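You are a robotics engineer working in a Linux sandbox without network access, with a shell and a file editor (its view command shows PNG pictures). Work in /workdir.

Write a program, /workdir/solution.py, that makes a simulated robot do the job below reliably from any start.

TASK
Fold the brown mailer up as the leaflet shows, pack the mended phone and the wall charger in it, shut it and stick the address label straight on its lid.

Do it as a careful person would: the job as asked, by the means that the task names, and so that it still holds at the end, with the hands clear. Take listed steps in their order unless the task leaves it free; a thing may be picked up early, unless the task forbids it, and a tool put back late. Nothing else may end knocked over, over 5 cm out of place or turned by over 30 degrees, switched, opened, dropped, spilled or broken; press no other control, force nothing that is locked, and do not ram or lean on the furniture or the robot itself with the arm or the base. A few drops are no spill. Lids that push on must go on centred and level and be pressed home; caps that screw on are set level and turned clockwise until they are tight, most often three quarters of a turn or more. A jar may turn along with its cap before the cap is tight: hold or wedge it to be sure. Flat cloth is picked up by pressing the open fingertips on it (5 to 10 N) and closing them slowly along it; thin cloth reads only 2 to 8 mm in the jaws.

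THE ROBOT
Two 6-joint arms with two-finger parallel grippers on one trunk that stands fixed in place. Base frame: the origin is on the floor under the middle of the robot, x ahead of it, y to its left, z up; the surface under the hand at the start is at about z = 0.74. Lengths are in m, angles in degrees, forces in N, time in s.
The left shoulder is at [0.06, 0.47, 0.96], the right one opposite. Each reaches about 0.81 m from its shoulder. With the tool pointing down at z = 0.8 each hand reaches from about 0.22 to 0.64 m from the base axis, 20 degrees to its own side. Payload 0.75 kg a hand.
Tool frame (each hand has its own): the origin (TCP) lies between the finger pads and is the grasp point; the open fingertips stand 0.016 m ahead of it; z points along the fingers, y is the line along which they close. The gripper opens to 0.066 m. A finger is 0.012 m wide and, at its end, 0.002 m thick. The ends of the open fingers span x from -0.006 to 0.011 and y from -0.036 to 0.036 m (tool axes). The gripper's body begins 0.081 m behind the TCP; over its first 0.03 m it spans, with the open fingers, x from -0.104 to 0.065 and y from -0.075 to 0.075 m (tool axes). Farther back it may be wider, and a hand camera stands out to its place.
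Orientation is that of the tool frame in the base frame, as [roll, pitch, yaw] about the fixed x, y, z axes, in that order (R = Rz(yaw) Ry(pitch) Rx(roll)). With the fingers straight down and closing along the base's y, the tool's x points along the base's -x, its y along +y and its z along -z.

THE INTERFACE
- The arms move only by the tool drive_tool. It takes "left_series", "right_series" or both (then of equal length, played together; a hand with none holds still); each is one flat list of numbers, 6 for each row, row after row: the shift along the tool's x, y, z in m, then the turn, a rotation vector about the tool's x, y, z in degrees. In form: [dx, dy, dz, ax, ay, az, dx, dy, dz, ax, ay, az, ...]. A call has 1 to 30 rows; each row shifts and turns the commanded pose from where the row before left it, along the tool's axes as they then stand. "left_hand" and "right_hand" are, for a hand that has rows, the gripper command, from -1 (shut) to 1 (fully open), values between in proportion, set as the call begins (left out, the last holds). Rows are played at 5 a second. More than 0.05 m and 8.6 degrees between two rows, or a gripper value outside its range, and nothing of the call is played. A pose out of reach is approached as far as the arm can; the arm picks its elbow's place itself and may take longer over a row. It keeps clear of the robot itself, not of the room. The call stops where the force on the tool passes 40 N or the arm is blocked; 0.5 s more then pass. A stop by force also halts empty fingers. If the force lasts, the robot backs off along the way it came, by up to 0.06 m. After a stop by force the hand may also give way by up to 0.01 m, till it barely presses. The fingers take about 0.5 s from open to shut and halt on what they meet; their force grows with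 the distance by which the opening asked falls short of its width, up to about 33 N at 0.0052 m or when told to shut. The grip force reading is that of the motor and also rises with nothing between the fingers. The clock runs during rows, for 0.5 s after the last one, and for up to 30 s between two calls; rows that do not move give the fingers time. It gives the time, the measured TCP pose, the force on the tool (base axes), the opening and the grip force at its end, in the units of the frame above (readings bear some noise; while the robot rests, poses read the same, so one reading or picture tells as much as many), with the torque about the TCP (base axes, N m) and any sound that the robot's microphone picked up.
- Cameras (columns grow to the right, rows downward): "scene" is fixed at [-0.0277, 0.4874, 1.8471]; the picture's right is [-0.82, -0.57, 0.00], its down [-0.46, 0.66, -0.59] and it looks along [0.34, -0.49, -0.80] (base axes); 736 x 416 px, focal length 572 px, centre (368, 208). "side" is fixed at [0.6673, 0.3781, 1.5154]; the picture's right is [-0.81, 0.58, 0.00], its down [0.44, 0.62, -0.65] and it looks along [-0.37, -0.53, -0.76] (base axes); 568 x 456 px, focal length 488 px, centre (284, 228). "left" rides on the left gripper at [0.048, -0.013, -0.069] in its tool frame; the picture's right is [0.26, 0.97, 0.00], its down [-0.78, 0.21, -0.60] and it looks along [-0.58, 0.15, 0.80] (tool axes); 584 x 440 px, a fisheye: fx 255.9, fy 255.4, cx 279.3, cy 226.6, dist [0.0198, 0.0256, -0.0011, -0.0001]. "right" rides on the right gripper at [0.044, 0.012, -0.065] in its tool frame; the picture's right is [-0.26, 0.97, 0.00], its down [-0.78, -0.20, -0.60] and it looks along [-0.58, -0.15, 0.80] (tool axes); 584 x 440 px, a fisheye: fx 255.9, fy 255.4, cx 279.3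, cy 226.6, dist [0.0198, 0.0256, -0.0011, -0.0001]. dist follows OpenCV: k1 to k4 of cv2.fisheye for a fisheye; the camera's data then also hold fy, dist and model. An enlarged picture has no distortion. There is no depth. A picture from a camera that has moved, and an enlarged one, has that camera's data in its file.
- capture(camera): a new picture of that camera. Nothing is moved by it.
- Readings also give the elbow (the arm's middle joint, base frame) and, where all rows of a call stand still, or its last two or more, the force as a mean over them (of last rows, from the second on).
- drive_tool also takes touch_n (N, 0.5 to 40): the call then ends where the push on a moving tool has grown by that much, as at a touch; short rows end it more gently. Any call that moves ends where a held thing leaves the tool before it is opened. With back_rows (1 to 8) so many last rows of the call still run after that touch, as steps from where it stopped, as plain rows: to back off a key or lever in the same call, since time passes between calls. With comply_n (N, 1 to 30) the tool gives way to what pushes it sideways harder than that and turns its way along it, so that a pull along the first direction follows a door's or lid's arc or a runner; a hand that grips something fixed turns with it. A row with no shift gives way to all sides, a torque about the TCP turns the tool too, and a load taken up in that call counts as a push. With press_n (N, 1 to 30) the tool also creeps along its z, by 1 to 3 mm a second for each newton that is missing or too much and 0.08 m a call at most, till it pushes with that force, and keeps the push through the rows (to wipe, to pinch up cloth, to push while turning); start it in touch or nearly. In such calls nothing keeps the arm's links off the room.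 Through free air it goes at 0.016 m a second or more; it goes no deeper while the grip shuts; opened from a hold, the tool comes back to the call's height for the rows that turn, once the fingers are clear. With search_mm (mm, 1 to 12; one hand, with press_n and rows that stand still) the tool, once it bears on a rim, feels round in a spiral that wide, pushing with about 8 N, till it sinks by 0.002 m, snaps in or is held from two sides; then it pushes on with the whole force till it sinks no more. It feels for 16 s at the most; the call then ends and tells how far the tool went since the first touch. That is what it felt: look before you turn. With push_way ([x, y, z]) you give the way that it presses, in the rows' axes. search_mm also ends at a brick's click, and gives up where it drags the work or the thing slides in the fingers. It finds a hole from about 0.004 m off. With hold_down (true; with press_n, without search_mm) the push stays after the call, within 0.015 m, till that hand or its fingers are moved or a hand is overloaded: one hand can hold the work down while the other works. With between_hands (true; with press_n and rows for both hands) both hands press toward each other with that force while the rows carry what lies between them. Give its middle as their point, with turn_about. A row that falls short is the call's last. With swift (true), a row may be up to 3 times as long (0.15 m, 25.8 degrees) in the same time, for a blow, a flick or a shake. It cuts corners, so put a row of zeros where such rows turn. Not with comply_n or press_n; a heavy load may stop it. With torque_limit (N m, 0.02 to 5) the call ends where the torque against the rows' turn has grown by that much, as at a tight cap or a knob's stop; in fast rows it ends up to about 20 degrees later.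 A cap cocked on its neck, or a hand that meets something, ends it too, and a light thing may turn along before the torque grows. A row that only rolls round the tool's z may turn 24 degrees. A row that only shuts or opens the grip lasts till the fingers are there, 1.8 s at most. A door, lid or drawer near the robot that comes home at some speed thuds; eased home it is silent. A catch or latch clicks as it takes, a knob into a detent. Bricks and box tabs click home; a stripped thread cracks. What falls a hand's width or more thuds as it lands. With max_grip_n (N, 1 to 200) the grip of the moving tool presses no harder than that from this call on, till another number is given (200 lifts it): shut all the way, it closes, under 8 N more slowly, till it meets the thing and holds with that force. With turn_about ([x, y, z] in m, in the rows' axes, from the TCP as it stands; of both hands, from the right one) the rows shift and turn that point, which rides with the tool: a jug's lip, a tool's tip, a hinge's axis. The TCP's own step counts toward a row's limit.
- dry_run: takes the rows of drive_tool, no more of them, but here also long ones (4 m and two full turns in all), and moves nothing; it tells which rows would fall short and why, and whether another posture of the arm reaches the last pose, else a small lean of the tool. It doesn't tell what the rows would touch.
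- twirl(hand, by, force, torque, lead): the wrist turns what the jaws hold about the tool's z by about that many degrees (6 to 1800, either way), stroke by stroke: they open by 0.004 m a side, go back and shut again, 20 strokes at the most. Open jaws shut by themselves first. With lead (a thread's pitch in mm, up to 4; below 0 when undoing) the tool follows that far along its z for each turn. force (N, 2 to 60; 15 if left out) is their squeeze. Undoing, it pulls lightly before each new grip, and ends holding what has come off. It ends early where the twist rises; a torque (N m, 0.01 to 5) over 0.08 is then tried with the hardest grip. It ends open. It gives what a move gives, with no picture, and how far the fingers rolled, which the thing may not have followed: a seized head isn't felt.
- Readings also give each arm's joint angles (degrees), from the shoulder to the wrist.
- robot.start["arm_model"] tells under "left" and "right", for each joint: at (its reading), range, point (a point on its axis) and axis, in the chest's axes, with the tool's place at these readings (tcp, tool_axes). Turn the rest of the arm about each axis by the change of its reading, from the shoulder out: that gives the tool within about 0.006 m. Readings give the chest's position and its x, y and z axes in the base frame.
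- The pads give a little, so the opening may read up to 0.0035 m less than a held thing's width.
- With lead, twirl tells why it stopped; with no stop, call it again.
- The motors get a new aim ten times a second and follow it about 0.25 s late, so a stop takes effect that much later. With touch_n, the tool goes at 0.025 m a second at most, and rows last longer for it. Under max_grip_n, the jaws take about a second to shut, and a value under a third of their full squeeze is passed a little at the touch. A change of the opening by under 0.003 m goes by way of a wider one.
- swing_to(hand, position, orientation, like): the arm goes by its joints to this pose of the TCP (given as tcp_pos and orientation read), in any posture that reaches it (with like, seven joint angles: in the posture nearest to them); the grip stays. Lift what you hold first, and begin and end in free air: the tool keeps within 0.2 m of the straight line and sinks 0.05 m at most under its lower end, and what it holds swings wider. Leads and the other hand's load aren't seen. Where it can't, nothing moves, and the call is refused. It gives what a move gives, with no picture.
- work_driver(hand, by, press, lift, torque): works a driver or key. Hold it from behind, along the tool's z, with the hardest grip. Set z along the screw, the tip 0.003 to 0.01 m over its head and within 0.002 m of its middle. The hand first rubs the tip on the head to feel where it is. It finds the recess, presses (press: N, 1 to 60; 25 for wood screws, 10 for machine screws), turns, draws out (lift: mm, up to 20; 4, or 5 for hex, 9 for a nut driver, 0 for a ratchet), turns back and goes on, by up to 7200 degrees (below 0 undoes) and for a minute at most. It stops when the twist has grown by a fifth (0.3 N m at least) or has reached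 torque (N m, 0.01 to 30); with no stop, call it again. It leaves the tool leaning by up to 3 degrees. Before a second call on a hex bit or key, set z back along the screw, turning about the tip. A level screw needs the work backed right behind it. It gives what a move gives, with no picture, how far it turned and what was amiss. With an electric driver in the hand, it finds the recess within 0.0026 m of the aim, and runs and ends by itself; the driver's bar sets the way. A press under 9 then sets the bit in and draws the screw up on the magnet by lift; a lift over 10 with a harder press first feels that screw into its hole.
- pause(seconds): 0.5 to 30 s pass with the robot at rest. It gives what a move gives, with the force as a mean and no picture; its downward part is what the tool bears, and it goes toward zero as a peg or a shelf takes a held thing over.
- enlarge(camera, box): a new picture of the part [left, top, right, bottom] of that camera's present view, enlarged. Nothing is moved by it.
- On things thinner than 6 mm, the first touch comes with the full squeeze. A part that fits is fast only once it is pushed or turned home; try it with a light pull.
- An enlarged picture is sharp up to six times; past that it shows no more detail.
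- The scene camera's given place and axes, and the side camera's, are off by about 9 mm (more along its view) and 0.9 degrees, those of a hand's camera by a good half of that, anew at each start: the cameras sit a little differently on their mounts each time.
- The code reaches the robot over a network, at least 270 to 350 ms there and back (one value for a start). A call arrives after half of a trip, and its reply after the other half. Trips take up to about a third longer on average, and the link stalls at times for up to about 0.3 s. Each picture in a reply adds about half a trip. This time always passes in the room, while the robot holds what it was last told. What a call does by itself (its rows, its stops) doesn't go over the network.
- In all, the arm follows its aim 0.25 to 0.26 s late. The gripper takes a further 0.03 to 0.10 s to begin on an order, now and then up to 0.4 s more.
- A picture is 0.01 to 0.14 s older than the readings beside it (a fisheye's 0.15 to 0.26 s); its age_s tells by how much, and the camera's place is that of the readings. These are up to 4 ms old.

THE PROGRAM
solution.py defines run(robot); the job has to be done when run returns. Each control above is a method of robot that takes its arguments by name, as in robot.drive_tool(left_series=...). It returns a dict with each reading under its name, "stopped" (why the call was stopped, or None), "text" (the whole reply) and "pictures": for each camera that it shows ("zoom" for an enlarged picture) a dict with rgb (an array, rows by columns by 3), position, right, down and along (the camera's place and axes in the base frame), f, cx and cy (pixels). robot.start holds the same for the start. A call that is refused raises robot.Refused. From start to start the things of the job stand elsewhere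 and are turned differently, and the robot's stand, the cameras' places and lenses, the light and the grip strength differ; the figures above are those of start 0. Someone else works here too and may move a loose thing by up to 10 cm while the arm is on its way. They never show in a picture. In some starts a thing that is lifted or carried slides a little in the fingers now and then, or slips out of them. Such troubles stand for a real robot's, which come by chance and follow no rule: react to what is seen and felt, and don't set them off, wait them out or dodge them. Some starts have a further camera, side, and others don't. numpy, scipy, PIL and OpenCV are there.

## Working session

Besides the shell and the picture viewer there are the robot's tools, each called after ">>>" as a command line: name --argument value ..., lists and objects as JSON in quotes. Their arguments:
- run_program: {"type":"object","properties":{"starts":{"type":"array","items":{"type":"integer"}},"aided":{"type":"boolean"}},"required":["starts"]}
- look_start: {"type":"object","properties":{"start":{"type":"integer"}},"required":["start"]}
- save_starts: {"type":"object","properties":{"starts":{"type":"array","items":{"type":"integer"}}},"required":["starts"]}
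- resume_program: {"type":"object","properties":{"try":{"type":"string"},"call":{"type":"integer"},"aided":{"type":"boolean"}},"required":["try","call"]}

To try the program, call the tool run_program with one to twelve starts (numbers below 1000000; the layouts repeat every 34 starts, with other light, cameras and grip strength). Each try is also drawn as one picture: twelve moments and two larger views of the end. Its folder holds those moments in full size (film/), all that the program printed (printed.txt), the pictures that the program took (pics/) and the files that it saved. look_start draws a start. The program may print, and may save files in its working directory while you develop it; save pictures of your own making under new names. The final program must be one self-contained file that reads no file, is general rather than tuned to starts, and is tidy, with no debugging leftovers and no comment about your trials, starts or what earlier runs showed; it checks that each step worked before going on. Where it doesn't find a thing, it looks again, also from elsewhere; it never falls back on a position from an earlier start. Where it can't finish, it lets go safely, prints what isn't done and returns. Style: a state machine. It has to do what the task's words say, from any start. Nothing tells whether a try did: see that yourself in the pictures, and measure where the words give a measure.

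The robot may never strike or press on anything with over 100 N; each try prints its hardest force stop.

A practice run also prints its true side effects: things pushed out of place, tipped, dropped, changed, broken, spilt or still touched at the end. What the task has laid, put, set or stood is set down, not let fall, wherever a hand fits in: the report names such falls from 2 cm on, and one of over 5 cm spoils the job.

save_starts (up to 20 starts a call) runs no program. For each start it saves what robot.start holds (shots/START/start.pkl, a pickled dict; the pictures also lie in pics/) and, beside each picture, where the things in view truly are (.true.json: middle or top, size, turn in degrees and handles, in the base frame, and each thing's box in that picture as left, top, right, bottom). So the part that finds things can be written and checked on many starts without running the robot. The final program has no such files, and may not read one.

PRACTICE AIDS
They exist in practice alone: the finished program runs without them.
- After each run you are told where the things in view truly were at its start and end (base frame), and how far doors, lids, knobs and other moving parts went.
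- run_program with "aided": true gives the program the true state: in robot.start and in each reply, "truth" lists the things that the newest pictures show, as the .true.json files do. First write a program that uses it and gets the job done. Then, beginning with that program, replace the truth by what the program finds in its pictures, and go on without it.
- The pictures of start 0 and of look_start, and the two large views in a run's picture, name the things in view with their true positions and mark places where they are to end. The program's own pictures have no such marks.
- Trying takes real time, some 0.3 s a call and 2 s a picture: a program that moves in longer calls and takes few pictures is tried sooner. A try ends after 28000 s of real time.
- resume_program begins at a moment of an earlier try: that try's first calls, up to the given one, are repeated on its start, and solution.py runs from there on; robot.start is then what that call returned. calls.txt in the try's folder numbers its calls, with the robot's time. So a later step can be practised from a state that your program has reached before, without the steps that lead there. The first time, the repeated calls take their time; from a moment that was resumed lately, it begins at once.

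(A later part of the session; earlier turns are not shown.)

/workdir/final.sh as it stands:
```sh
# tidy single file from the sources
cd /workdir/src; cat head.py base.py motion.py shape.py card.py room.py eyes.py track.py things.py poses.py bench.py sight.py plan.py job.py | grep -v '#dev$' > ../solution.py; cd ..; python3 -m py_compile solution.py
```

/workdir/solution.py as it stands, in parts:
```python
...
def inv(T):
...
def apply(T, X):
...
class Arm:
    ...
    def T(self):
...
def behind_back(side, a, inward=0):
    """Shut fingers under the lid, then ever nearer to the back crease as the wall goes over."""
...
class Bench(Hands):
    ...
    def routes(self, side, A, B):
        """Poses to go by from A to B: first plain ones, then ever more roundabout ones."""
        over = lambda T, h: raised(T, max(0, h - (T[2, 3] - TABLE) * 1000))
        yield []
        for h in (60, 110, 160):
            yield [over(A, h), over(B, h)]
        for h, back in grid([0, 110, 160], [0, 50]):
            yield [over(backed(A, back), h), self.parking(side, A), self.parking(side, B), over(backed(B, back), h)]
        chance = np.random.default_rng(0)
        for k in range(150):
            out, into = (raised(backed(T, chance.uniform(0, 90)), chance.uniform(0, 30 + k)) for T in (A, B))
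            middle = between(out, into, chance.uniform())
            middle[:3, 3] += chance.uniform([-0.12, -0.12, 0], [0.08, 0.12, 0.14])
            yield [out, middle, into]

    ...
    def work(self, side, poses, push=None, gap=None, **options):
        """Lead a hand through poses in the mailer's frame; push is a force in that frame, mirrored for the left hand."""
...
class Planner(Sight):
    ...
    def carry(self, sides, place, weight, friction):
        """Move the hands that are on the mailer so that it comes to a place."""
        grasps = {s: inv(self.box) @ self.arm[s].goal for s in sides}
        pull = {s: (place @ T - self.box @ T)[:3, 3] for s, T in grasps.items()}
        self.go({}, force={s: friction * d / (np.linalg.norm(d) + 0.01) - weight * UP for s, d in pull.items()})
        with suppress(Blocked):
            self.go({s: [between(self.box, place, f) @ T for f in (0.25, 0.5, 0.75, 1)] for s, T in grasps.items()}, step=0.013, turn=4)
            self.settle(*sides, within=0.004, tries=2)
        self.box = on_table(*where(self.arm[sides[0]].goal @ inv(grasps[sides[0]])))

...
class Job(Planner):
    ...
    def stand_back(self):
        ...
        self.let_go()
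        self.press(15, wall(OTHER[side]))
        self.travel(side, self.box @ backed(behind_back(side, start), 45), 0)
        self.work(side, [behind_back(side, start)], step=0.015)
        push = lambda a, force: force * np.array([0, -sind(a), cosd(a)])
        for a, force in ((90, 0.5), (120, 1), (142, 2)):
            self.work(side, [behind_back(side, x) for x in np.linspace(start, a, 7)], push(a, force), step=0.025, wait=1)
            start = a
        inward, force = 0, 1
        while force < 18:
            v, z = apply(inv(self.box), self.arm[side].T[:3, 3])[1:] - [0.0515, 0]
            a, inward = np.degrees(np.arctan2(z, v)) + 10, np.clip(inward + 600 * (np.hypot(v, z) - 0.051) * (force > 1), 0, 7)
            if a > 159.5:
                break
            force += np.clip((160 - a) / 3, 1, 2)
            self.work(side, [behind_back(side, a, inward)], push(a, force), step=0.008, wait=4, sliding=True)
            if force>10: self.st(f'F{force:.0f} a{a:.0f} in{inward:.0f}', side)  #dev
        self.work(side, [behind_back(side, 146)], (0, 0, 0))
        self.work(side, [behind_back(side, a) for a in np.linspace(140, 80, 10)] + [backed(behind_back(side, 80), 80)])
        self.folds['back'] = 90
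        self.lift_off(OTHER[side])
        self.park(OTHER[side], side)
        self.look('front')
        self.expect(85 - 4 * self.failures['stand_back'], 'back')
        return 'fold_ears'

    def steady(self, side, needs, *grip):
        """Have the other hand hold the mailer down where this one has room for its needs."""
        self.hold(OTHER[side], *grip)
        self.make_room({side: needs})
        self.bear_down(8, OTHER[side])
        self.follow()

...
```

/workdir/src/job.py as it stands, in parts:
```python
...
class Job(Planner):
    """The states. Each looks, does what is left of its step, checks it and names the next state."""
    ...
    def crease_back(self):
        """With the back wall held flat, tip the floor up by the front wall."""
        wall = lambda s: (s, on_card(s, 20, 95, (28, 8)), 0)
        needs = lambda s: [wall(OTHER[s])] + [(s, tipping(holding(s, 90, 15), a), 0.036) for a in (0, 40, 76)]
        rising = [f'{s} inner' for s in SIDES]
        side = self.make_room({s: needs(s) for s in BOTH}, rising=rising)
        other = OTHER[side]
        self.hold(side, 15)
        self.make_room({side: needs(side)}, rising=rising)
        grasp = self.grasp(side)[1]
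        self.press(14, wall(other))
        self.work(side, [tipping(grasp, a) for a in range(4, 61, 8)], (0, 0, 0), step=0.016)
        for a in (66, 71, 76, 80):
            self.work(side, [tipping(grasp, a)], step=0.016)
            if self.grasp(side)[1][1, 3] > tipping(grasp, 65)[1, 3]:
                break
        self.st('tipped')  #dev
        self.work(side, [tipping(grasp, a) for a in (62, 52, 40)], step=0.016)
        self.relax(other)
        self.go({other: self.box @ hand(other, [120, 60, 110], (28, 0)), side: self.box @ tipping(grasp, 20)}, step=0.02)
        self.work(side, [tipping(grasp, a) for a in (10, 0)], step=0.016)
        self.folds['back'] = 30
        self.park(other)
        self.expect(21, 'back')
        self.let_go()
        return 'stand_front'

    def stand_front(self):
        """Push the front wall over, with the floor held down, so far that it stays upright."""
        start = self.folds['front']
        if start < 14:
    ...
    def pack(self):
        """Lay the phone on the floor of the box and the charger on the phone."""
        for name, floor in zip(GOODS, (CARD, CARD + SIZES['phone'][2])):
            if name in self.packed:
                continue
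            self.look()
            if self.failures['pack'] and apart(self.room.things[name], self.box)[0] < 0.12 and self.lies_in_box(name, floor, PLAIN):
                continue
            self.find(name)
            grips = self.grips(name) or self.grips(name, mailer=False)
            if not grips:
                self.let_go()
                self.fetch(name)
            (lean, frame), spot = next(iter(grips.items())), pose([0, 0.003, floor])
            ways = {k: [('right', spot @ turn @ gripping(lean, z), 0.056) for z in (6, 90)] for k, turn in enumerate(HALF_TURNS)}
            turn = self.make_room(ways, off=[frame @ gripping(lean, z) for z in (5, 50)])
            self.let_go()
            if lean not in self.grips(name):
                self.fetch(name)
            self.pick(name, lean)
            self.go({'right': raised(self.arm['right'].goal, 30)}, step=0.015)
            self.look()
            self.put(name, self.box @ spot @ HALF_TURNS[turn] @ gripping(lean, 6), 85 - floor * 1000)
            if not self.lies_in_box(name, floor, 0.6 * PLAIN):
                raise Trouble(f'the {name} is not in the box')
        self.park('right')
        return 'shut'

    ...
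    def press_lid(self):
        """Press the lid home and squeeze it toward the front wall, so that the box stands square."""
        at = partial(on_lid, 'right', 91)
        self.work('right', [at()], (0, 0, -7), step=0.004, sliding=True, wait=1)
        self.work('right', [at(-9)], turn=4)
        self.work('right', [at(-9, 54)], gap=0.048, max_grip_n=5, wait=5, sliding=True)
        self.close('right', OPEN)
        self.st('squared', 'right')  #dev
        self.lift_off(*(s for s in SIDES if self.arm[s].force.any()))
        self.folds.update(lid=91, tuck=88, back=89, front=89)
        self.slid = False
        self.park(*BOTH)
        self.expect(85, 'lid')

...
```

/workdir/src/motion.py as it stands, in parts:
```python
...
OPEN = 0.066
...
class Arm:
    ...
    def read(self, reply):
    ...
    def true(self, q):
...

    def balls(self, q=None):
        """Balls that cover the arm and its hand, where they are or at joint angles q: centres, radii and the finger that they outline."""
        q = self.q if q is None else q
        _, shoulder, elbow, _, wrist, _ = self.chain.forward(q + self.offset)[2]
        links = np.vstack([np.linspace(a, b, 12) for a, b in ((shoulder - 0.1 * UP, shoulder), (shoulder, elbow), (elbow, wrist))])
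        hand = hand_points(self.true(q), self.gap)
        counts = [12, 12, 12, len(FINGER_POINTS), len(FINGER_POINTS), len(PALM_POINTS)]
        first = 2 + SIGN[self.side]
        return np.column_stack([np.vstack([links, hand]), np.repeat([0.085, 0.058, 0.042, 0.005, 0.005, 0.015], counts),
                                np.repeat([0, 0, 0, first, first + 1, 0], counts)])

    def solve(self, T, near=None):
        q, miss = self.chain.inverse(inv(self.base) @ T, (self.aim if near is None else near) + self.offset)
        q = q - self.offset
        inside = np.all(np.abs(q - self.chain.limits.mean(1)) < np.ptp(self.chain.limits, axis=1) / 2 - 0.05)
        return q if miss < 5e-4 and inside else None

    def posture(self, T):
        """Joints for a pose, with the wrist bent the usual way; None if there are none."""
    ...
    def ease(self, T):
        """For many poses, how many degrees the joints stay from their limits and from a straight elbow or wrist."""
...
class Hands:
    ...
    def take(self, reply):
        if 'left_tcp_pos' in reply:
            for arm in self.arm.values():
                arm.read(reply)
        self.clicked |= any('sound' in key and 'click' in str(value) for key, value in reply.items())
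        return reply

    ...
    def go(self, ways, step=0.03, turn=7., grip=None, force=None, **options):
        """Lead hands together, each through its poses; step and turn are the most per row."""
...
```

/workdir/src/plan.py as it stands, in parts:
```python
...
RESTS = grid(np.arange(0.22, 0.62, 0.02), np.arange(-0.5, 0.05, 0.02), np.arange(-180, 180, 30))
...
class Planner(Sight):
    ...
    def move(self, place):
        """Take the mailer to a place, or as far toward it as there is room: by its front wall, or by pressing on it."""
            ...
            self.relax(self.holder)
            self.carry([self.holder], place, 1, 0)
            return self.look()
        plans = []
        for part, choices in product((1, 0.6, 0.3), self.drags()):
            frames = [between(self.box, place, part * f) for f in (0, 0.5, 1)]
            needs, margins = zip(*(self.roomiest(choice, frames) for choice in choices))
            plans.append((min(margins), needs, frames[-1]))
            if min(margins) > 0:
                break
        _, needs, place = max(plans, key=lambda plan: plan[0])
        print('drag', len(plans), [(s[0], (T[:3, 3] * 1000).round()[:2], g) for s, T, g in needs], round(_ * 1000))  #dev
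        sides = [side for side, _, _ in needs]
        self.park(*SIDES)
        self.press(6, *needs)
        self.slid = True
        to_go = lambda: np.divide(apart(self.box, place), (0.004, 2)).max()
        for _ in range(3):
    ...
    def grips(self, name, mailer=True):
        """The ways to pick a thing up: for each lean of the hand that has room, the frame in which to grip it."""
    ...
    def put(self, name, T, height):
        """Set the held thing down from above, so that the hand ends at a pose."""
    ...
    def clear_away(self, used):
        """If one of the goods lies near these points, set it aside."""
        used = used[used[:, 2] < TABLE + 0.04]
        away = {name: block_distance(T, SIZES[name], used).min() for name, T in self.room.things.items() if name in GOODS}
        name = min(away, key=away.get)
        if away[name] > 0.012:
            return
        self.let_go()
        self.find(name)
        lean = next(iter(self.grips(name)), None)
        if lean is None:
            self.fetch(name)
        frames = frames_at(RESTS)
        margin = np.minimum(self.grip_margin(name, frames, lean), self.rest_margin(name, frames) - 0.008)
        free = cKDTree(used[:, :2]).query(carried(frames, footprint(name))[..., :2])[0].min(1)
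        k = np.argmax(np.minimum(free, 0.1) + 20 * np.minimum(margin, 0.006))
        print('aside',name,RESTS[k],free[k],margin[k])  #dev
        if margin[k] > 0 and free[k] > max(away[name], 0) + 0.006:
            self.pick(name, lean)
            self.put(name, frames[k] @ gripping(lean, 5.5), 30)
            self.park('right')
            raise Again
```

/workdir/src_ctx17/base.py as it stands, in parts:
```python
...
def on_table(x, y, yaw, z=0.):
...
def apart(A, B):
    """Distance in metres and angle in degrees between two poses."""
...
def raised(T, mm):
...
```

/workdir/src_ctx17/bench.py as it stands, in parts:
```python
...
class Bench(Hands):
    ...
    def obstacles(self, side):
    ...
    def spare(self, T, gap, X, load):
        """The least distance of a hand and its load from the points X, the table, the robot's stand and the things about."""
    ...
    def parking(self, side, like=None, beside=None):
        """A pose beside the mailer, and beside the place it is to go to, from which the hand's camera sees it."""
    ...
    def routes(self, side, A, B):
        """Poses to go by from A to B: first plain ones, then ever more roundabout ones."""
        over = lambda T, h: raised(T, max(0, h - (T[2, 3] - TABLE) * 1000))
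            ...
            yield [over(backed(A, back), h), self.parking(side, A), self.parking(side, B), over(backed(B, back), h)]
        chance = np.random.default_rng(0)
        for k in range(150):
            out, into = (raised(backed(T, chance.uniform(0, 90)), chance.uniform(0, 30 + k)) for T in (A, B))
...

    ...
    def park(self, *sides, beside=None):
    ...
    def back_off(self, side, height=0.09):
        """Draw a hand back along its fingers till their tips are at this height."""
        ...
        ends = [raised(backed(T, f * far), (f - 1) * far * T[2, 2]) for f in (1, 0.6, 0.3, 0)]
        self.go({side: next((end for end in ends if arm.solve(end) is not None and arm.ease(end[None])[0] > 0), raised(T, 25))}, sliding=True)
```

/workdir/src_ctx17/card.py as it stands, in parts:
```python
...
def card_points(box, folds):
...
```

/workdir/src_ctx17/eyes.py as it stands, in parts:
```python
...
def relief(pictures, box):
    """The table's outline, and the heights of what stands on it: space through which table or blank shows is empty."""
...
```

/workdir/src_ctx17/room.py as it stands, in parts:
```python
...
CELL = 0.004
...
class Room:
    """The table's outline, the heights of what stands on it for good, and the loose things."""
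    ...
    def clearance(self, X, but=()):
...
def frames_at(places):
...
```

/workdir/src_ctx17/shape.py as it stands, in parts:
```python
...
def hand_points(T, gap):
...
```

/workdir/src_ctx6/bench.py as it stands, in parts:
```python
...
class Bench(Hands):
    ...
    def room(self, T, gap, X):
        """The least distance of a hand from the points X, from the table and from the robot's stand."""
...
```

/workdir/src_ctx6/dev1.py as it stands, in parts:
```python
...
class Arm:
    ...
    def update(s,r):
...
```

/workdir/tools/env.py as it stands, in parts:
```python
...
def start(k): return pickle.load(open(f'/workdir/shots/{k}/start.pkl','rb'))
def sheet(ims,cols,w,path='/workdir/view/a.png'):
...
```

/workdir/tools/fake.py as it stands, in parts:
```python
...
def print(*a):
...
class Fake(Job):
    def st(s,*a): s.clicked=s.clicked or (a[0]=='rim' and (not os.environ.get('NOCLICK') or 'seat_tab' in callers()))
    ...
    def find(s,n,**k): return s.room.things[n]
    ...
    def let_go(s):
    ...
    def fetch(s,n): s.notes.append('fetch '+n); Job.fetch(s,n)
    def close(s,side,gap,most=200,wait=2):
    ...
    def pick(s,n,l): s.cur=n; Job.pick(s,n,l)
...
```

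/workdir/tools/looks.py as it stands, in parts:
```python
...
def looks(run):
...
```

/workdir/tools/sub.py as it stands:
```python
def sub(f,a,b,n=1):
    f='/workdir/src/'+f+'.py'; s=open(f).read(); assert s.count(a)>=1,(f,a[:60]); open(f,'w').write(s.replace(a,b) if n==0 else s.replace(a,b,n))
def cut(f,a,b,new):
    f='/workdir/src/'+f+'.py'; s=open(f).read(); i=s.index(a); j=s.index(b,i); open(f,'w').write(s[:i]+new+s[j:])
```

View /workdir/view/a.png

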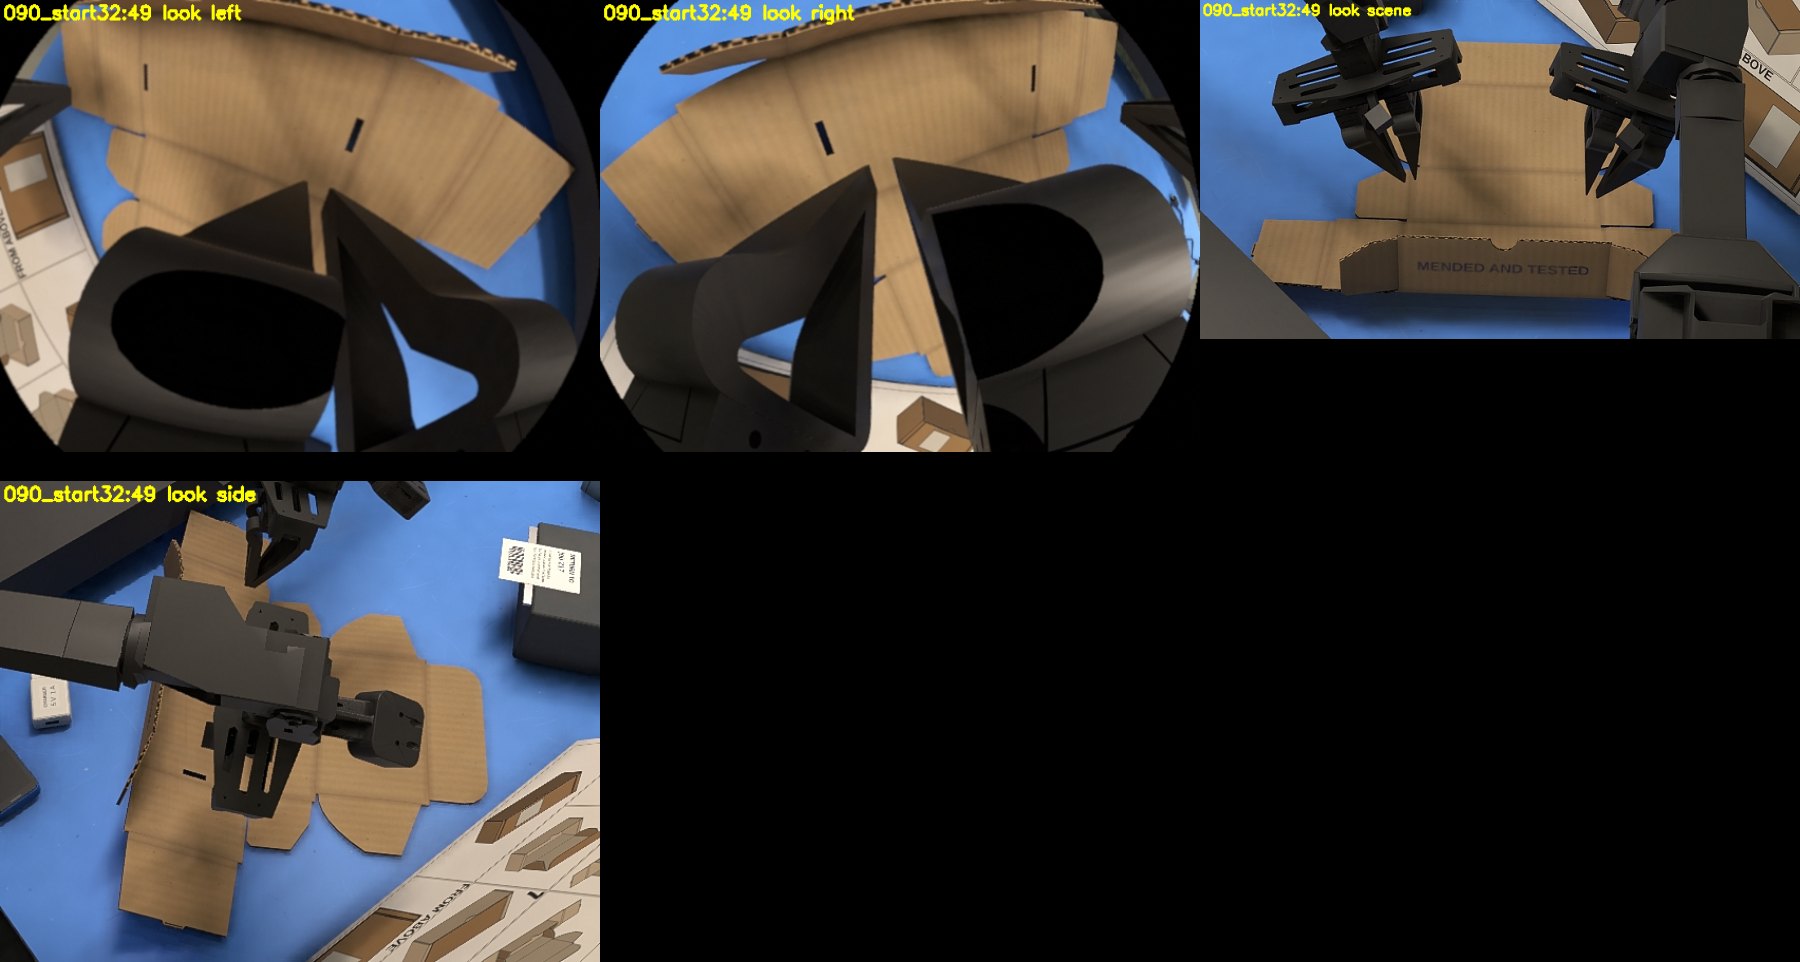

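```bash
cd /workdir; export OMP_NUM_THREADS=1; cat > /tmp/e5.py <<'E'
exec(open('/workdir/tools/sub.py').read())
sub('motion',"self.clicked |= any('sound' in key and 'click' in str(value) for key, value in reply.items())","self.clicked |= 'click' in str(reply.get('heard'))")
sub('motion',"np.ptp(self.chain.limits, axis=1) / 2 - 0.05)","np.ptp(self.chain.limits, axis=1) / 2 - 0.025)")
sub('motion','''    def balls(self, q=None):''','''    def lifted(self, q, angle):
        """The hand's pose when the shoulder raises the arm by this angle from the joint angles q."""
        return self.true(q - np.radians([0, angle, 0, 0, 0, 0]))

    def balls(self, q=None):''')
sub('bench','''        chance = np.random.default_rng(0)
''','''        arm, chance = self.arm[side], np.random.default_rng(0)
        for angles in ((8, 0), (0, 8), (16, 0), (0, 16), (16, 16)):
            yield [arm.lifted(q, a) for q, a in zip((arm.aim, arm.posture(B)), angles)]
''')
sub('bench',"        self.go({side: next((end for end in ends if arm.solve(end) is not None and arm.ease(end[None])[0] > 0), raised(T, 25))}, sliding=True)",
"""        ends = [end for end in ends if arm.solve(end) is not None and arm.ease(end[None])[0] > 0]
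        self.go({side: ends[0] if ends else arm.lifted(arm.aim, far / 10)}, sliding=True)""")
sub('plan',"            if min(margins) > 0:\n","            if min(margins) > 0.003:\n")
cut('plan',"        self.let_go()\n        self.find(name)\n        lean =","        frames = frames_at(RESTS)","        lean = next(iter(self.grips(name)), 8)\n")
sub('plan',"            self.pick(name, lean)\n            self.put(name, frames[k]","""            self.let_go()
            self.find(name)
            if lean not in self.grips(name):
                self.fetch(name)
            self.pick(name, lean)
            self.put(name, frames[k]""")
sub('job',"""        self.close('right', OPEN)
        self.st('squared', 'right')  #dev
""","""        self.st('squared', 'right')  #dev
""")
E
python3 /tmp/e5.py; cat > /tmp/t5.py <<'E'
exec(open('/workdir/tools/looks.py').read()); import zlib
d='/workdir/runs/090_start32'; log,L=pickle.load(open(d+'/log.pkl','rb')); snaps,keep=pickle.load(open(d+'/snaps.pkl','rb'))
class R: start={**start(32),**pickle.loads(zlib.decompress(keep))}
def load(n):
    s=Job(R); dd=pickle.loads(zlib.decompress(snaps[n])); dd.pop('truth')
    for h,a in dd.pop('arms').items(): s.arm[h].__dict__.update(a)
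    th=dd.pop('things'); s.__dict__.update(dd); s.room=Room(*s.relief); s.room.things=th; return s
s=load(max(snaps)); s.lead=lambda aims,*a,**k: print([np.degrees(q).round() for q in list(aims.values())[0]][::4])
s.park('right'); s.back_off('right')
s=load(400); s.park=lambda *a:None
def stop(*a): raise SystemExit
s.press=stop; s.move(on_table(.2625,.14,-105))
E
python3 /tmp/t5.py; (HM=.003 python3 tools/fake.py 32 26 24 30 > /tmp/f1.txt &  HM=.003 python3 tools/fake.py 11 29 33 3 > /tmp/f2.txt; wait); cat /tmp/f1.txt /tmp/f2.txt
```

```text
32 913s cpu27 ['aside charger', 'left-105/6', 'stand_front:m0', 'r27/-4', 'r25/-3', 'aside phone', 'r16/-2', 'r11/2'] {'stand_back/stand_back:r:stand': -7}
26 843s cpu24 ['aside phone', 'left-90/16', 'r11/-1'] {}
24 884s cpu22 ['aside phone', 'aside charger', 'fetch charger', 'aside charger', 'left-90/16', 'r16/-1', 'r11/1'] {}
30 829s cpu29 ['left-105/6', 'r16/-1', 'fetch phone'] {}
11 806s cpu20 ['aside phone', 'left-105/16', 'r16/-2', 'r11/1'] {}
29 782s cpu25 ['aside phone', 'right-84/12', 'r16/-2', 'r11/-1'] {}
33 829s cpu23 ['aside phone', 'right-70/16', 'r12/-1', 'r11/1'] {}
3 874s cpu28 ['left-105/6', 'aside phone'] {}Traceback (most recent call last):
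  File "/tmp/t5.py", line 8, in <module>
    s=load(max(snaps)); s.lead=lambda aims,*a,**k: print([np.degrees(q).round() for q in list(aims.values())[0]][::4])
  File "/tmp/t5.py", line 7, in load
    th=dd.pop('things'); s.__dict__.update(dd); s.room=Room(*s.relief); s.room.things=th; return s
                                                       ~~~~^^^^^^^^^^^
  File "room", line 54, in __init__
    tmp = grey_erosion(input, size, footprint, structure, None, mode,
                       cval, origin, axes=axes)
    return _filters._min_or_max_filter(input, size, footprint, structure,
           ~~~~~~~~~~~~~~~~~~~~~~~~~~~^^^^^^^^^^^^^^^^^^^^^^^^^^^^^^^^^^^
                                       output, mode, cval, origin, 1,
                                       ^^^^^^^^^^^^^^^^^^^^^^^^^^^^^^
                                       axes=axes)
                                       ^^^^^^^^^^
    filter_(input, int(size), axis, output, mode, cval, origin)
    ~~~~~~~^^^^^^^^^^^^^^^^^^^^^^^^^^^^^^^^^^^^^^^^^^^^^^^^^^^^
    _nd_image.min_or_max_filter1d(input, size, axis, output, mode, cval,
    ~~~~~~~~~~~~~~~~~~~~~~~~~~~~~^^^^^^^^^^^^^^^^^^^^^^^^^^^^^^^^^^^^^^^
                                  origin, 1)
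                                  ^^^^^^^^^^
RuntimeError: array type dtype('float16') not supported
```

```bash
cd /workdir; sh final.sh; wc solution.py; cat src/head.py; grep -n "#" solution.py | grep -v "# -----" | cut -c1-170; grep -n "print\|open(\|self\.st(\|self\.keep\|self\.found(\|looked" solution.py | cut -c1-150; python3 -m pyflakes solution.py 2>&1 | head; awk 'length>150' solution.py | wc -l
```

```text
  2663  16906 136465 solution.py
"""Folds the mailer, packs the phone and the charger in it, shuts it and sticks the address label on its lid.

The job is a state machine (class Job, function run). Each state looks at the mailer, does what is left of its step, checks
the result in new pictures and names the next state; after trouble the hands get clear and the state begins again.
Below it lie the choice of places to work (Planner), the cameras (Sight), clear ways (Bench) and the soft arms (Hands).
"""
148:JOINTS = [0, 1, 3, 4, 5, 6]                             # the third reading is no real joint
149:TIP = pose([0.003, 0, 0.016])                           # between the fingertips, from the TCP
151:GIVE = 1 / np.array([48., 265., 227., 11., 40., 10.])   # radians per N m of outer load
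152:SAG = np.radians([0, .2, .19, 1.2, .5, 2])              # radians per N m of the arm's weight
153:LAG = np.radians([.27, .1, .15, .14, .17, .3])          # by friction
154:LOAD_LAG = np.radians([0, .115, .125, 0, 0, 0])         # by friction, per N m
358:            if abs(gap - self.arm[s].grip) > 0.003:     # a smaller change would open the fingers on the way
392:            for side, arm in self.arm.items():      # a stop resets the commanded poses of both hands
428:            if np.linalg.norm(self.error(s)) > 0.005:       # it leans on something
455:STAND_FRONT, STAND_TOP = 0.18, 0.862     # the robot keeps its hands ahead of the one or above the other
477:# Its frame lies under the middle of its floor: u to the right, v to the back, z up.
920:SIDE_SHAPES = ((0, 0, 0), (52, 38, 70), (90, 90, 90))   # flat, sprung open and locked: outer wall, top and inner wall
1092:SLIDES = np.eye(6)[[0, 1, 5]] * [1, 1, 1, 1, 1, 22]     # ways to shift and turn a face, each by about as much
1093:DROOP = np.array([[0, 0, 0.6, 22, 0, 0]])                # a held label's turn about its near end
1094:PLAIN = 0.3                                             # the least contrast of a thing that is there
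1453:# Hand poses from which a hand's camera looks at the blank: tip (mm), lean, spin.
1458:# How far off joints, arm base, hand camera and fixed camera may be.
1747:    # ---- moving the mailer
1891:    # ---- moving the goods
2003:           (47, 50, 0, 48, 1), (52, 38, 0, 42, 1), (58, 26, 0, 34, 1), (59, 11, 0, 32, 0))   # u, z, lean, opening, force
2004:TILTING = ((-35, 16, 0), (-20, 15, 3), (-5, 13, 15), (6, 11, 28), (15, 11, 36), (22, 12, 38), (26, 19, 37))   # lid, reach, lean
1651:def footprint(name):
1911:        rim = carried(frames, footprint(name))
1988:        free = cKDTree(used[:, :2]).query(carried(frames, footprint(name))[..., :2])[0].min(1)
2595:            print(f'The label sits {apart(T, due)[1]:.0f} degrees askew.')
2646:                print(f'getting clear: {trouble}')
2654:            print(f'{state}: {trouble}')
2659:            return print('The job is done.')
2663:    print(f'The job is not done: it stops at the step {state}.')
python3.13: No module named pyflakes
0
```

```bash
cd /workdir; export OMP_NUM_THREADS=1; sed -i 's/s.room=Room(\*s.relief)/s.room=Room(s.relief[0],np.float32(s.relief[1]),s.relief[2])/' /tmp/t5.py; python3 /tmp/t5.py; cat > /tmp/e6.py <<'E'
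exec(open('/workdir/tools/sub.py').read())
cut('job',"        inward, force = 0, 1\n","        self.work(side, [behind_back(side, 146)]","""        with suppress(Blocked):
            self.lean_on_back(side, push)
""")
sub('job','''    def steady(self''','''    def lean_on_back(self, side, push):
        """Push on the back wall ever harder, till it lies nearly flat on the floor."""
        inward, force = 0, 1
        while force < 18:
            v, z = apply(inv(self.box), self.arm[side].T[:3, 3])[1:] - [0.0515, 0]
            a, inward = np.degrees(np.arctan2(z, v)) + 10, np.clip(inward + 600 * (np.hypot(v, z) - 0.051) * (force > 1), 0, 7)
            if a > 159.5:
                break
            force += np.clip((160 - a) / 3, 1, 2)
            self.work(side, [behind_back(side, a, inward)], push(a, force), step=0.008, wait=4, sliding=True)
            if force>10: self.st(f'F{force:.0f} a{a:.0f} in{inward:.0f}', side)  #dev

    def steady(self''')
E
python3 /tmp/e6.py; HM=.003 python3 tools/fake.py 32; sh final.sh; cp solution.py /workdir/old/tidy_091.py
```

```text
route 164 -12
32 913s cpu30 ['aside charger', 'left-105/6', 'stand_front:m0', 'r27/-4', 'r25/-3', 'aside phone', 'r16/-2', 'r11/2'] {'stand_back/lean_on_back:r:stand': -7}
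Traceback (most recent call last):
  File "/tmp/t5.py", line 9, in <module>
    s.park('right'); s.back_off('right')
    ~~~~~~^^^^^^^^^
  File "bench", line 86, in park
  File "bench", line 79, in travel
Trouble: the right hand finds no clear way to [ 0.37  -0.255  0.94 ]
```

```bash
cd /workdir; export OMP_NUM_THREADS=1; head -7 /tmp/t5.py > /tmp/t6.py; cat >> /tmp/t6.py <<'E'
s=load(max(snaps)); arm=s.arm['right']; T=s.parking('right'); A=arm.goal; goal=arm.posture(T); X=s.obstacles('right')
print(np.degrees(arm.aim),np.degrees(goal),s.arm['left'].T[:3,3],s.spare(A,0,X,None),s.spare(T,0,X,None))
for k,route in zip(range(15),s.routes('right',A,T)):
    stops=[arm.aim]+[arm.posture(P) for P in route]+[goal]
    if any(q is None for q in stops): print(k,'none'); continue
    path=[]
    for a,b in zip(stops,stops[1:]):
        n=max(np.abs(b-a).max()/0.13,apart(arm.true(a),arm.true(b))[0]/0.03); path+=list(np.linspace(a,b,int(np.ceil(n))+1)[1:])
    print(k,[round(1000*s.spare(arm.true(q),0,X,None)) for q in path],[round(1000*s.room.clearance(hand_points(arm.true(q),0)).min()) for q in path][:8])
h=np.float32(s.relief[1]); im=cv2.applyColorMap(np.uint8(np.clip(h/.32*255,0,255)),cv2.COLORMAP_JET)[...,::-1].copy()
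for p in hand_points(A,0): cv2.circle(im,(int((p[1]+.64)/CELL),int((p[0]-.06)/CELL)),0,(255,255,255),-1)
for p in card_points(s.box,s.folds): cv2.circle(im,(int((p[1]+.64)/CELL),int((p[0]-.06)/CELL)),0,(255,150,0),-1)
sheet([im[::-1,::-1]],1,1100)
E
python3 /tmp/t6.py
```

```text
[ 40.88   69.848  15.931  18.67  110.632   5.147] [ 13.188   7.17  112.131  42.639  70.383   5.103] [0.376 0.184 0.957] 0.03890512138605118 0.04800000041723251
0 [25, 9, -4, -21, -29, -26, -18, -7, 14, 41, 48, 48, 48] [25, 9, -4, -21, -29, -26, -18, -7]
1 none
2 none
3 none
4 none
5 none
6 none
7 none
8 none
9 none
10 [48, 48, 48, 38, 19, -2, -18, -9, -22, -15, -6, 18, 43, 48, 48, 48, 48] [48, 48, 48, 38, 19, -2, -18, -9]
11 none
12 [48, 48, 48, 48, 48, 48, 43, 23, 7, -9, 2, -9, -7, 2, 21, 46, 48, 48, 48, 48] [48, 48, 48, 48, 48, 48, 43, 23]
13 none
14 [48, 48, 48, 48, 48, 48, 44, 23, 11, 7, 9, 2, 14, 31, 48, 48, 48, 48, 48, 48, 48, 48, 48] [48, 48, 48, 48, 48, 48, 44, 23]
```

View /workdir/view/a.png

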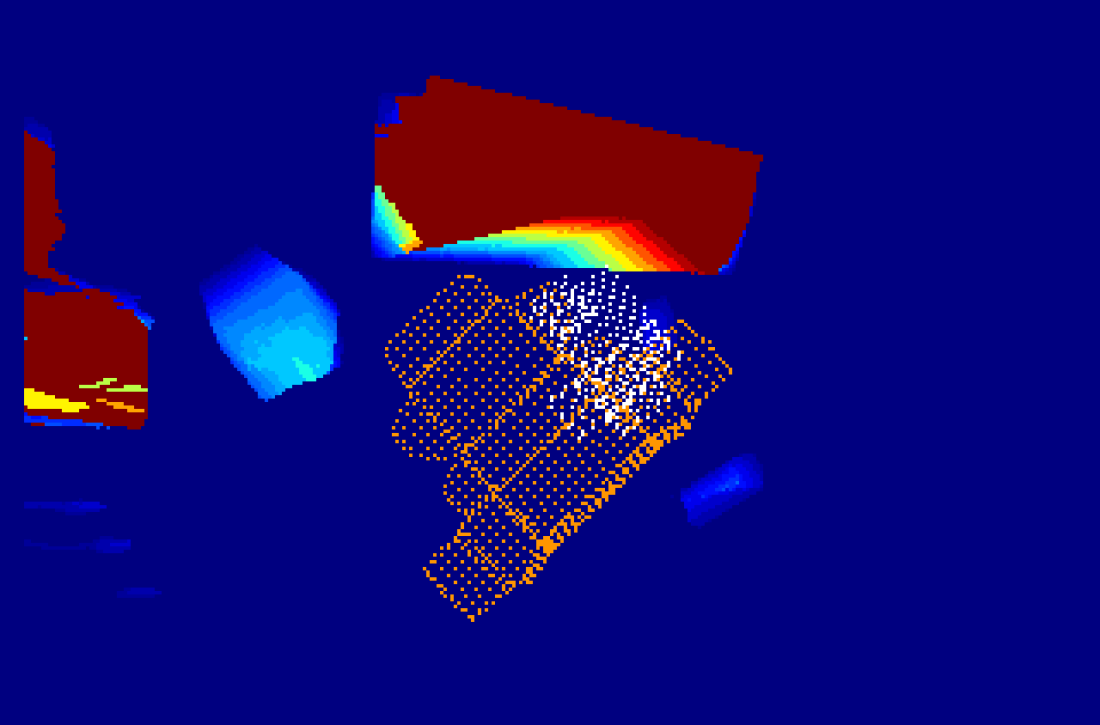

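```bash
cd /workdir; export OMP_NUM_THREADS=1; cat > /tmp/e7.py <<'E'
exec(open('/workdir/tools/sub.py').read())
cut('motion',"    def lifted(self","    def balls(",'''    def lifted(self, q, angle, bend=0):
        """The hand's pose when, from the joint angles q, the shoulder raises the arm by an angle and the elbow bends."""
        return self.true(q + np.radians([0, -angle, bend, 0, 0, 0]))

''')
cut('bench',"        for angles in ((8, 0)","        for k in range(150)",'''        for lift in ((10, 0), (20, 22), (35, 45), (35, 30)):
            out, into = (arm.lifted(q, *lift) for q in (arm.aim, arm.posture(B)))
            yield from ([out], [into], [out, into])
''')
E
python3 /tmp/e7.py; python3 /tmp/t5.py;  (HM=.003 python3 tools/fake.py 32 26 > /tmp/f1.txt &  HM=.003 python3 tools/fake.py 11 29 > /tmp/f2.txt; wait); cat /tmp/f1.txt /tmp/f2.txt; sh final.sh; cp solution.py /workdir/old/tidy_091.py
```

```text
route 16 18
[array([ 41.,  65.,  22.,  19., 111.,   5.]), array([ 41.,  45.,  48.,  19., 111.,   5.]), array([33., 27., 76., 26., 99.,  5.]), array([ 17.,  11., 105.,  39.,  76.,   5.])]
[array([ 41.,  68.,  16.,  19., 111.,   5.])]
drag 3 [('l', array([-58.,  20.]), 0), ('r', array([115.,  20.]), 0)] 16
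32 912s cpu26 ['aside charger', 'left-105/6', 'stand_front:m0', 'r13/0', 'r14/3', 'aside phone', 'r13/0', 'r11/1'] {'stand_back/lean_on_back:r:stand': -7}
26 843s cpu25 ['aside phone', 'left-90/16', 'r11/0'] {}
11 804s cpu18 ['aside phone', 'left-105/16', 'r13/0', 'r11/0'] {}
29 781s cpu26 ['aside phone', 'right-84/12', 'r13/0', 'r11/0'] {}
```

>>> run_program --starts '[100,101,102,103,104,105,106,107,108,109,110,111]'

```text
start 100: the program ran to its end; ended at 1601 s after 1135 calls; force stops 1, the hardest at 40 N; side effects: none; picture: runs/091_start100/film.png
truly, at the start (base frame, m): brown mailer middle [0.322, 0.082, 0.741], turned -68.0 degrees; mended phone middle [0.328, -0.198, 0.748], turned 121.0 degrees; brown mailer inside top [0.326, 0.084, 0.743], turned -68.0 degrees; wall charger middle [0.526, -0.126, 0.749], turned 10.0 degrees; address label middle [0.471, 0.284, 0.815], turned -55.0 degrees; label feeder middle [0.508, 0.311, 0.777], turned -55.0 degrees; brown mailer left lid wing middle [0.434, 0.234, 0.742], turned to 0.0 degrees (shut 90.0, open 0.0); brown mailer left back ear middle [0.356, 0.212, 0.742], turned to 0.0 degrees (shut 90.0, open 0.0); brown mailer right inner wall middle [0.391, -0.087, 0.742], turned to -0.0 degrees (shut 90.0, open 0.0); brown mailer right wall top middle [0.379, -0.058, 0.742], turned to -0.0 degrees (shut 90.0, open 0.0); brown mailer right front ear middle [0.289, -0.047, 0.741], turned to 0.0 degrees (shut 90.0, open 0.0); brown mailer lid middle [0.471, 0.142, 0.741], turned to -0.0 degrees (shut 90.0, open 0.0); brown mailer right outer wall middle [0.367, -0.027, 0.742], turned to 0.0 degrees (shut 90.0, open 0.0); brown mailer back wall middle [0.398, 0.113, 0.742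], turned to -0.0 degrees (shut 90.0, open 0.0); brown mailer left outer wall middle [0.278, 0.192, 0.742], turned to 0.0 degrees (shut 90.0, open 0.0); brown mailer tuck flap middle [0.541, 0.171, 0.741], turned to 0.0 degrees (shut 90.0, open 0.0)
truly, at the end (base frame, m): brown mailer middle [0.395, -0.021, 0.741], turned -91.0 degrees; mended phone middle [0.396, -0.019, 0.751], turned -91.0 degrees; brown mailer inside top [0.399, -0.021, 0.743], turned -91.0 degrees; wall charger middle [0.396, -0.015, 0.768], turned 89.0 degrees; address label middle [0.393, -0.036, 0.8], turned -91.0 degrees; brown mailer left wall top middle [0.396, 0.064, 0.801], turned to 90.0 degrees (shut 90.0, open 0.0); brown mailer right wall top middle [0.394, -0.106, 0.801], turned to 87.9 degrees (shut 90.0, open 0.0); brown mailer left outer wall middle [0.396, 0.068, 0.771], turned to 89.5 degrees (shut 90.0, open 0.0); brown mailer right outer wall middle [0.394, -0.11, 0.771], turned to 89.5 degrees (shut 90.0, open 0.0); brown mailer left front ear middle [0.368, 0.064, 0.769], turned to 89.4 degrees (shut 90.0, open 0.0); brown mailer left lid wing middle [0.399, 0.056, 0.777], turned to 89.0 degrees (shut 90.0, open 0.0); brown mailer left inner wall middle [0.396, 0.06, 0.772], turned to 89.3 degrees (shut 90.0, open 0.0); brown mailer right front ear middle [0.366, -0.106, 0.769], turned to 89.4 degrees (shut 90.0, open 0.0); brown mailer right inner wall middle [0.394, -0.102, 0.772], turned to 91.4 degrees (shut 90.0, open 0.0); brown mailer right lid wing middle [0.398, -0.098, 0.777], turned to 91.3 degrees (shut 90.0, open 0.0); brown mailer left back ear middle [0.425, 0.064, 0.77], turned to 89.4 degrees (shut 90.0, open 0.0)
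truly, parts that move: brown mailer left lid wing turns from 90 (shut) to 0 (open) degrees: 0 at the start, 0 to 168.9 on the way, 89 at the end; brown mailer left back ear turns from 90 (shut) to 0 (open) degrees: 0 at the start, -53.8 to 171 on the way, 89.4 at the end; brown mailer right inner wall turns from 90 (shut) to 0 (open) degrees: -0 at the start, -0 to 108.2 on the way, 91.4 at the end; brown mailer right wall top turns from 90 (shut) to 0 (open) degrees: -0 at the start, -0.2 to 98.8 on the way, 87.9 at the end; brown mailer right front ear turns from 90 (shut) to 0 (open) degrees: 0 at the start, -33.7 to 150.8 on the way, 89.4 at the end; brown mailer lid turns from 90 (shut) to 0 (open) degrees: -0 at the start, -52 to 98.5 on the way, 93.7 at the end; brown mailer right outer wall turns from 90 (shut) to 0 (open) degrees: 0 at the start, -0.1 to 90.5 on the way, 89.5 at the end; brown mailer back wall turns from 90 (shut) to 0 (open) degrees: -0 at the start, -0 to 155.5 on the way, 89 at the end
crease_front: stopped in row 5 (left hand): the force on the tool passed its limit at 40 N (the readings are from after the stop); the commanded pose is now the measured one
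The job is done.

start 101: the program ran to its end; ended at 1463 s after 992 calls; force stops 0; side effects: none; picture: runs/091_start101/film.png
truly, at the start (base frame, m): brown mailer middle [0.29, -0.122, 0.741], turned -105.0 degrees; mended phone middle [0.423, -0.327, 0.748], turned -154.0 degrees; brown mailer inside top [0.294, -0.123, 0.743], turned -105.0 degrees; wall charger middle [0.607, -0.334, 0.749], turned 57.0 degrees; address label middle [0.413, 0.18, 0.815], turned -81.0 degrees; brown mailer left outer wall middle [0.321, -0.008, 0.741], turned to -0.0 degrees (shut 90.0, open 0.0); brown mailer left wall top middle [0.33, 0.023, 0.741], turned to -0.0 degrees (shut 90.0, open 0.0); brown mailer left front ear middle [0.242, 0.003, 0.741], turned to -0.0 degrees (shut 90.0, open 0.0); brown mailer left inner wall middle [0.339, 0.054, 0.741], turned to -0.0 degrees (shut 90.0, open 0.0); brown mailer left back ear middle [0.395, -0.04, 0.741], turned to 0.0 degrees (shut 90.0, open 0.0); brown mailer front wall middle [0.212, -0.101, 0.741], turned to 0.0 degrees (shut 90.0, open 0.0); brown mailer back wall middle [0.368, -0.144, 0.741], turned to -0.0 degrees (shut 90.0, open 0.0); brown mailer left lid wing middle [0.471, -0.07, 0.741], turned to 0.0 degrees (shut 90.0, open 0.0); label feeder middle [0.459, 0.188, 0.777], turned -81.0 degrees; brown mailer lid middle [0.445, -0.165, 0.741], turned to -0.0 degrees (shut 90.0, open 0.0); brown mailer right front ear middle [0.185, -0.204, 0.741], turned to -0.0 degrees (shut 90.0, open 0.0)
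truly, at the end (base frame, m): brown mailer middle [0.386, -0.059, 0.741], turned -89.0 degrees; mended phone middle [0.386, -0.06, 0.751], turned -90.0 degrees; brown mailer inside top [0.39, -0.059, 0.743], turned -89.0 degrees; wall charger middle [0.383, -0.051, 0.768], turned 91.0 degrees; address label middle [0.383, -0.075, 0.799], turned -89.0 degrees; label feeder middle [0.459, 0.187, 0.777], turned -81.0 degrees; brown mailer right wall top middle [0.387, -0.145, 0.801], turned to 86.0 degrees (shut 90.0, open 0.0); brown mailer left wall top middle [0.385, 0.026, 0.801], turned to 90.2 degrees (shut 90.0, open 0.0); brown mailer right outer wall middle [0.388, -0.148, 0.771], turned to 89.5 degrees (shut 90.0, open 0.0); brown mailer left outer wall middle [0.385, 0.029, 0.771], turned to 89.5 degrees (shut 90.0, open 0.0); brown mailer right inner wall middle [0.387, -0.141, 0.772], turned to 93.3 degrees (shut 90.0, open 0.0); brown mailer right front ear middle [0.359, -0.145, 0.769], turned to 89.4 degrees (shut 90.0, open 0.0); brown mailer left lid wing middle [0.391, 0.018, 0.777], turned to 89.7 degrees (shut 90.0, open 0.0); brown mailer right lid wing middle [0.394, -0.136, 0.777], turned to 91.1 degrees (shut 90.0, open 0.0); brown mailer left inner wall middle [0.385, 0.022, 0.772], turned to 89.1 degrees (shut 90.0, open 0.0); brown mailer left front ear middle [0.356, 0.025, 0.769], turned to 89.4 degrees (shut 90.0, open 0.0)
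truly, parts that move: brown mailer left outer wall turns from 90 (shut) to 0 (open) degrees: -0 at the start, -0.9 to 90.4 on the way, 89.5 at the end; brown mailer left wall top turns from 90 (shut) to 0 (open) degrees: -0 at the start, -0.8 to 99.4 on the way, 90.2 at the end; brown mailer left front ear turns from 90 (shut) to 0 (open) degrees: -0 at the start, -36.9 to 145.8 on the way, 89.4 at the end; brown mailer left inner wall turns from 90 (shut) to 0 (open) degrees: -0 at the start, -0 to 111.7 on the way, 89.1 at the end; brown mailer left back ear turns from 90 (shut) to 0 (open) degrees: 0 at the start, -44 to 168.1 on the way, 89.4 at the end; brown mailer front wall turns from 90 (shut) to 0 (open) degrees: 0 at the start, 0 to 149.8 on the way, 91 at the end; brown mailer back wall turns from 90 (shut) to 0 (open) degrees: -0 at the start, -0 to 153.2 on the way, 85.9 at the end; brown mailer left lid wing turns from 90 (shut) to 0 (open) degrees: 0 at the start, 0 to 172 on the way, 89.7 at the end
The job is done.

start 102: the program ran to its end; ended at 1414 s after 981 calls; force stops 0; side effects: none; picture: runs/091_start102/film.png
truly, at the start (base frame, m): brown mailer middle [0.319, -0.069, 0.741], turned -73.0 degrees; mended phone middle [0.405, -0.342, 0.748], turned 44.0 degrees; brown mailer inside top [0.322, -0.068, 0.743], turned -73.0 degrees; wall charger middle [0.541, -0.329, 0.749], turned -3.0 degrees; address label middle [0.442, 0.202, 0.815], turned -89.0 degrees; brown mailer left back ear middle [0.362, 0.057, 0.741], turned to 0.0 degrees (shut 90.0, open 0.0); brown mailer left outer wall middle [0.283, 0.043, 0.741], turned to -0.0 degrees (shut 90.0, open 0.0); brown mailer left wall top middle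 [0.273, 0.075, 0.741], turned to -0.0 degrees (shut 90.0, open 0.0); brown mailer back wall middle [0.396, -0.045, 0.741], turned to -0.0 degrees (shut 90.0, open 0.0); brown mailer left lid wing middle [0.442, 0.073, 0.741], turned to 0.0 degrees (shut 90.0, open 0.0); brown mailer left inner wall middle [0.264, 0.105, 0.741], turned to -0.0 degrees (shut 90.0, open 0.0); brown mailer lid middle [0.472, -0.021, 0.741], turned to -0.0 degrees (shut 90.0, open 0.0); brown mailer left front ear middle [0.21, 0.01, 0.741], turned to -0.0 degrees (shut 90.0, open 0.0); brown mailer front wall middle [0.242, -0.093, 0.741], turned to 0.0 degrees (shut 90.0, open 0.0); label feeder middle [0.488, 0.203, 0.777], turned -89.0 degrees; brown mailer right back ear middle [0.427, -0.148, 0.741], turned to 0.0 degrees (shut 90.0, open 0.0)
truly, at the end (base frame, m): brown mailer middle [0.388, -0.061, 0.741], turned -89.0 degrees; mended phone middle [0.391, -0.064, 0.751], turned 91.0 degrees; brown mailer inside top [0.392, -0.061, 0.743], turned -89.0 degrees; wall charger middle [0.389, -0.054, 0.768], turned 91.0 degrees; address label middle [0.387, -0.075, 0.8], turned -90.0 degrees; brown mailer right wall top middle [0.389, -0.146, 0.801], turned to 88.8 degrees (shut 90.0, open 0.0); brown mailer left wall top middle [0.388, 0.024, 0.801], turned to 89.4 degrees (shut 90.0, open 0.0); label feeder middle [0.488, 0.203, 0.777], turned -89.0 degrees; brown mailer right outer wall middle [0.389, -0.149, 0.771], turned to 89.5 degrees (shut 90.0, open 0.0); brown mailer right front ear middle [0.36, -0.146, 0.77], turned to 89.4 degrees (shut 90.0, open 0.0); brown mailer left outer wall middle [0.387, 0.028, 0.771], turned to 89.5 degrees (shut 90.0, open 0.0); brown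 mailer right lid wing middle [0.39, -0.138, 0.777], turned to 90.2 degrees (shut 90.0, open 0.0); brown mailer right inner wall middle [0.389, -0.142, 0.772], turned to 90.5 degrees (shut 90.0, open 0.0); brown mailer left front ear middle [0.358, 0.024, 0.77], turned to 89.4 degrees (shut 90.0, open 0.0); brown mailer left lid wing middle [0.389, 0.016, 0.777], turned to 89.0 degrees (shut 90.0, open 0.0); brown mailer left inner wall middle [0.388, 0.02, 0.772], turned to 89.9 degrees (shut 90.0, open 0.0)
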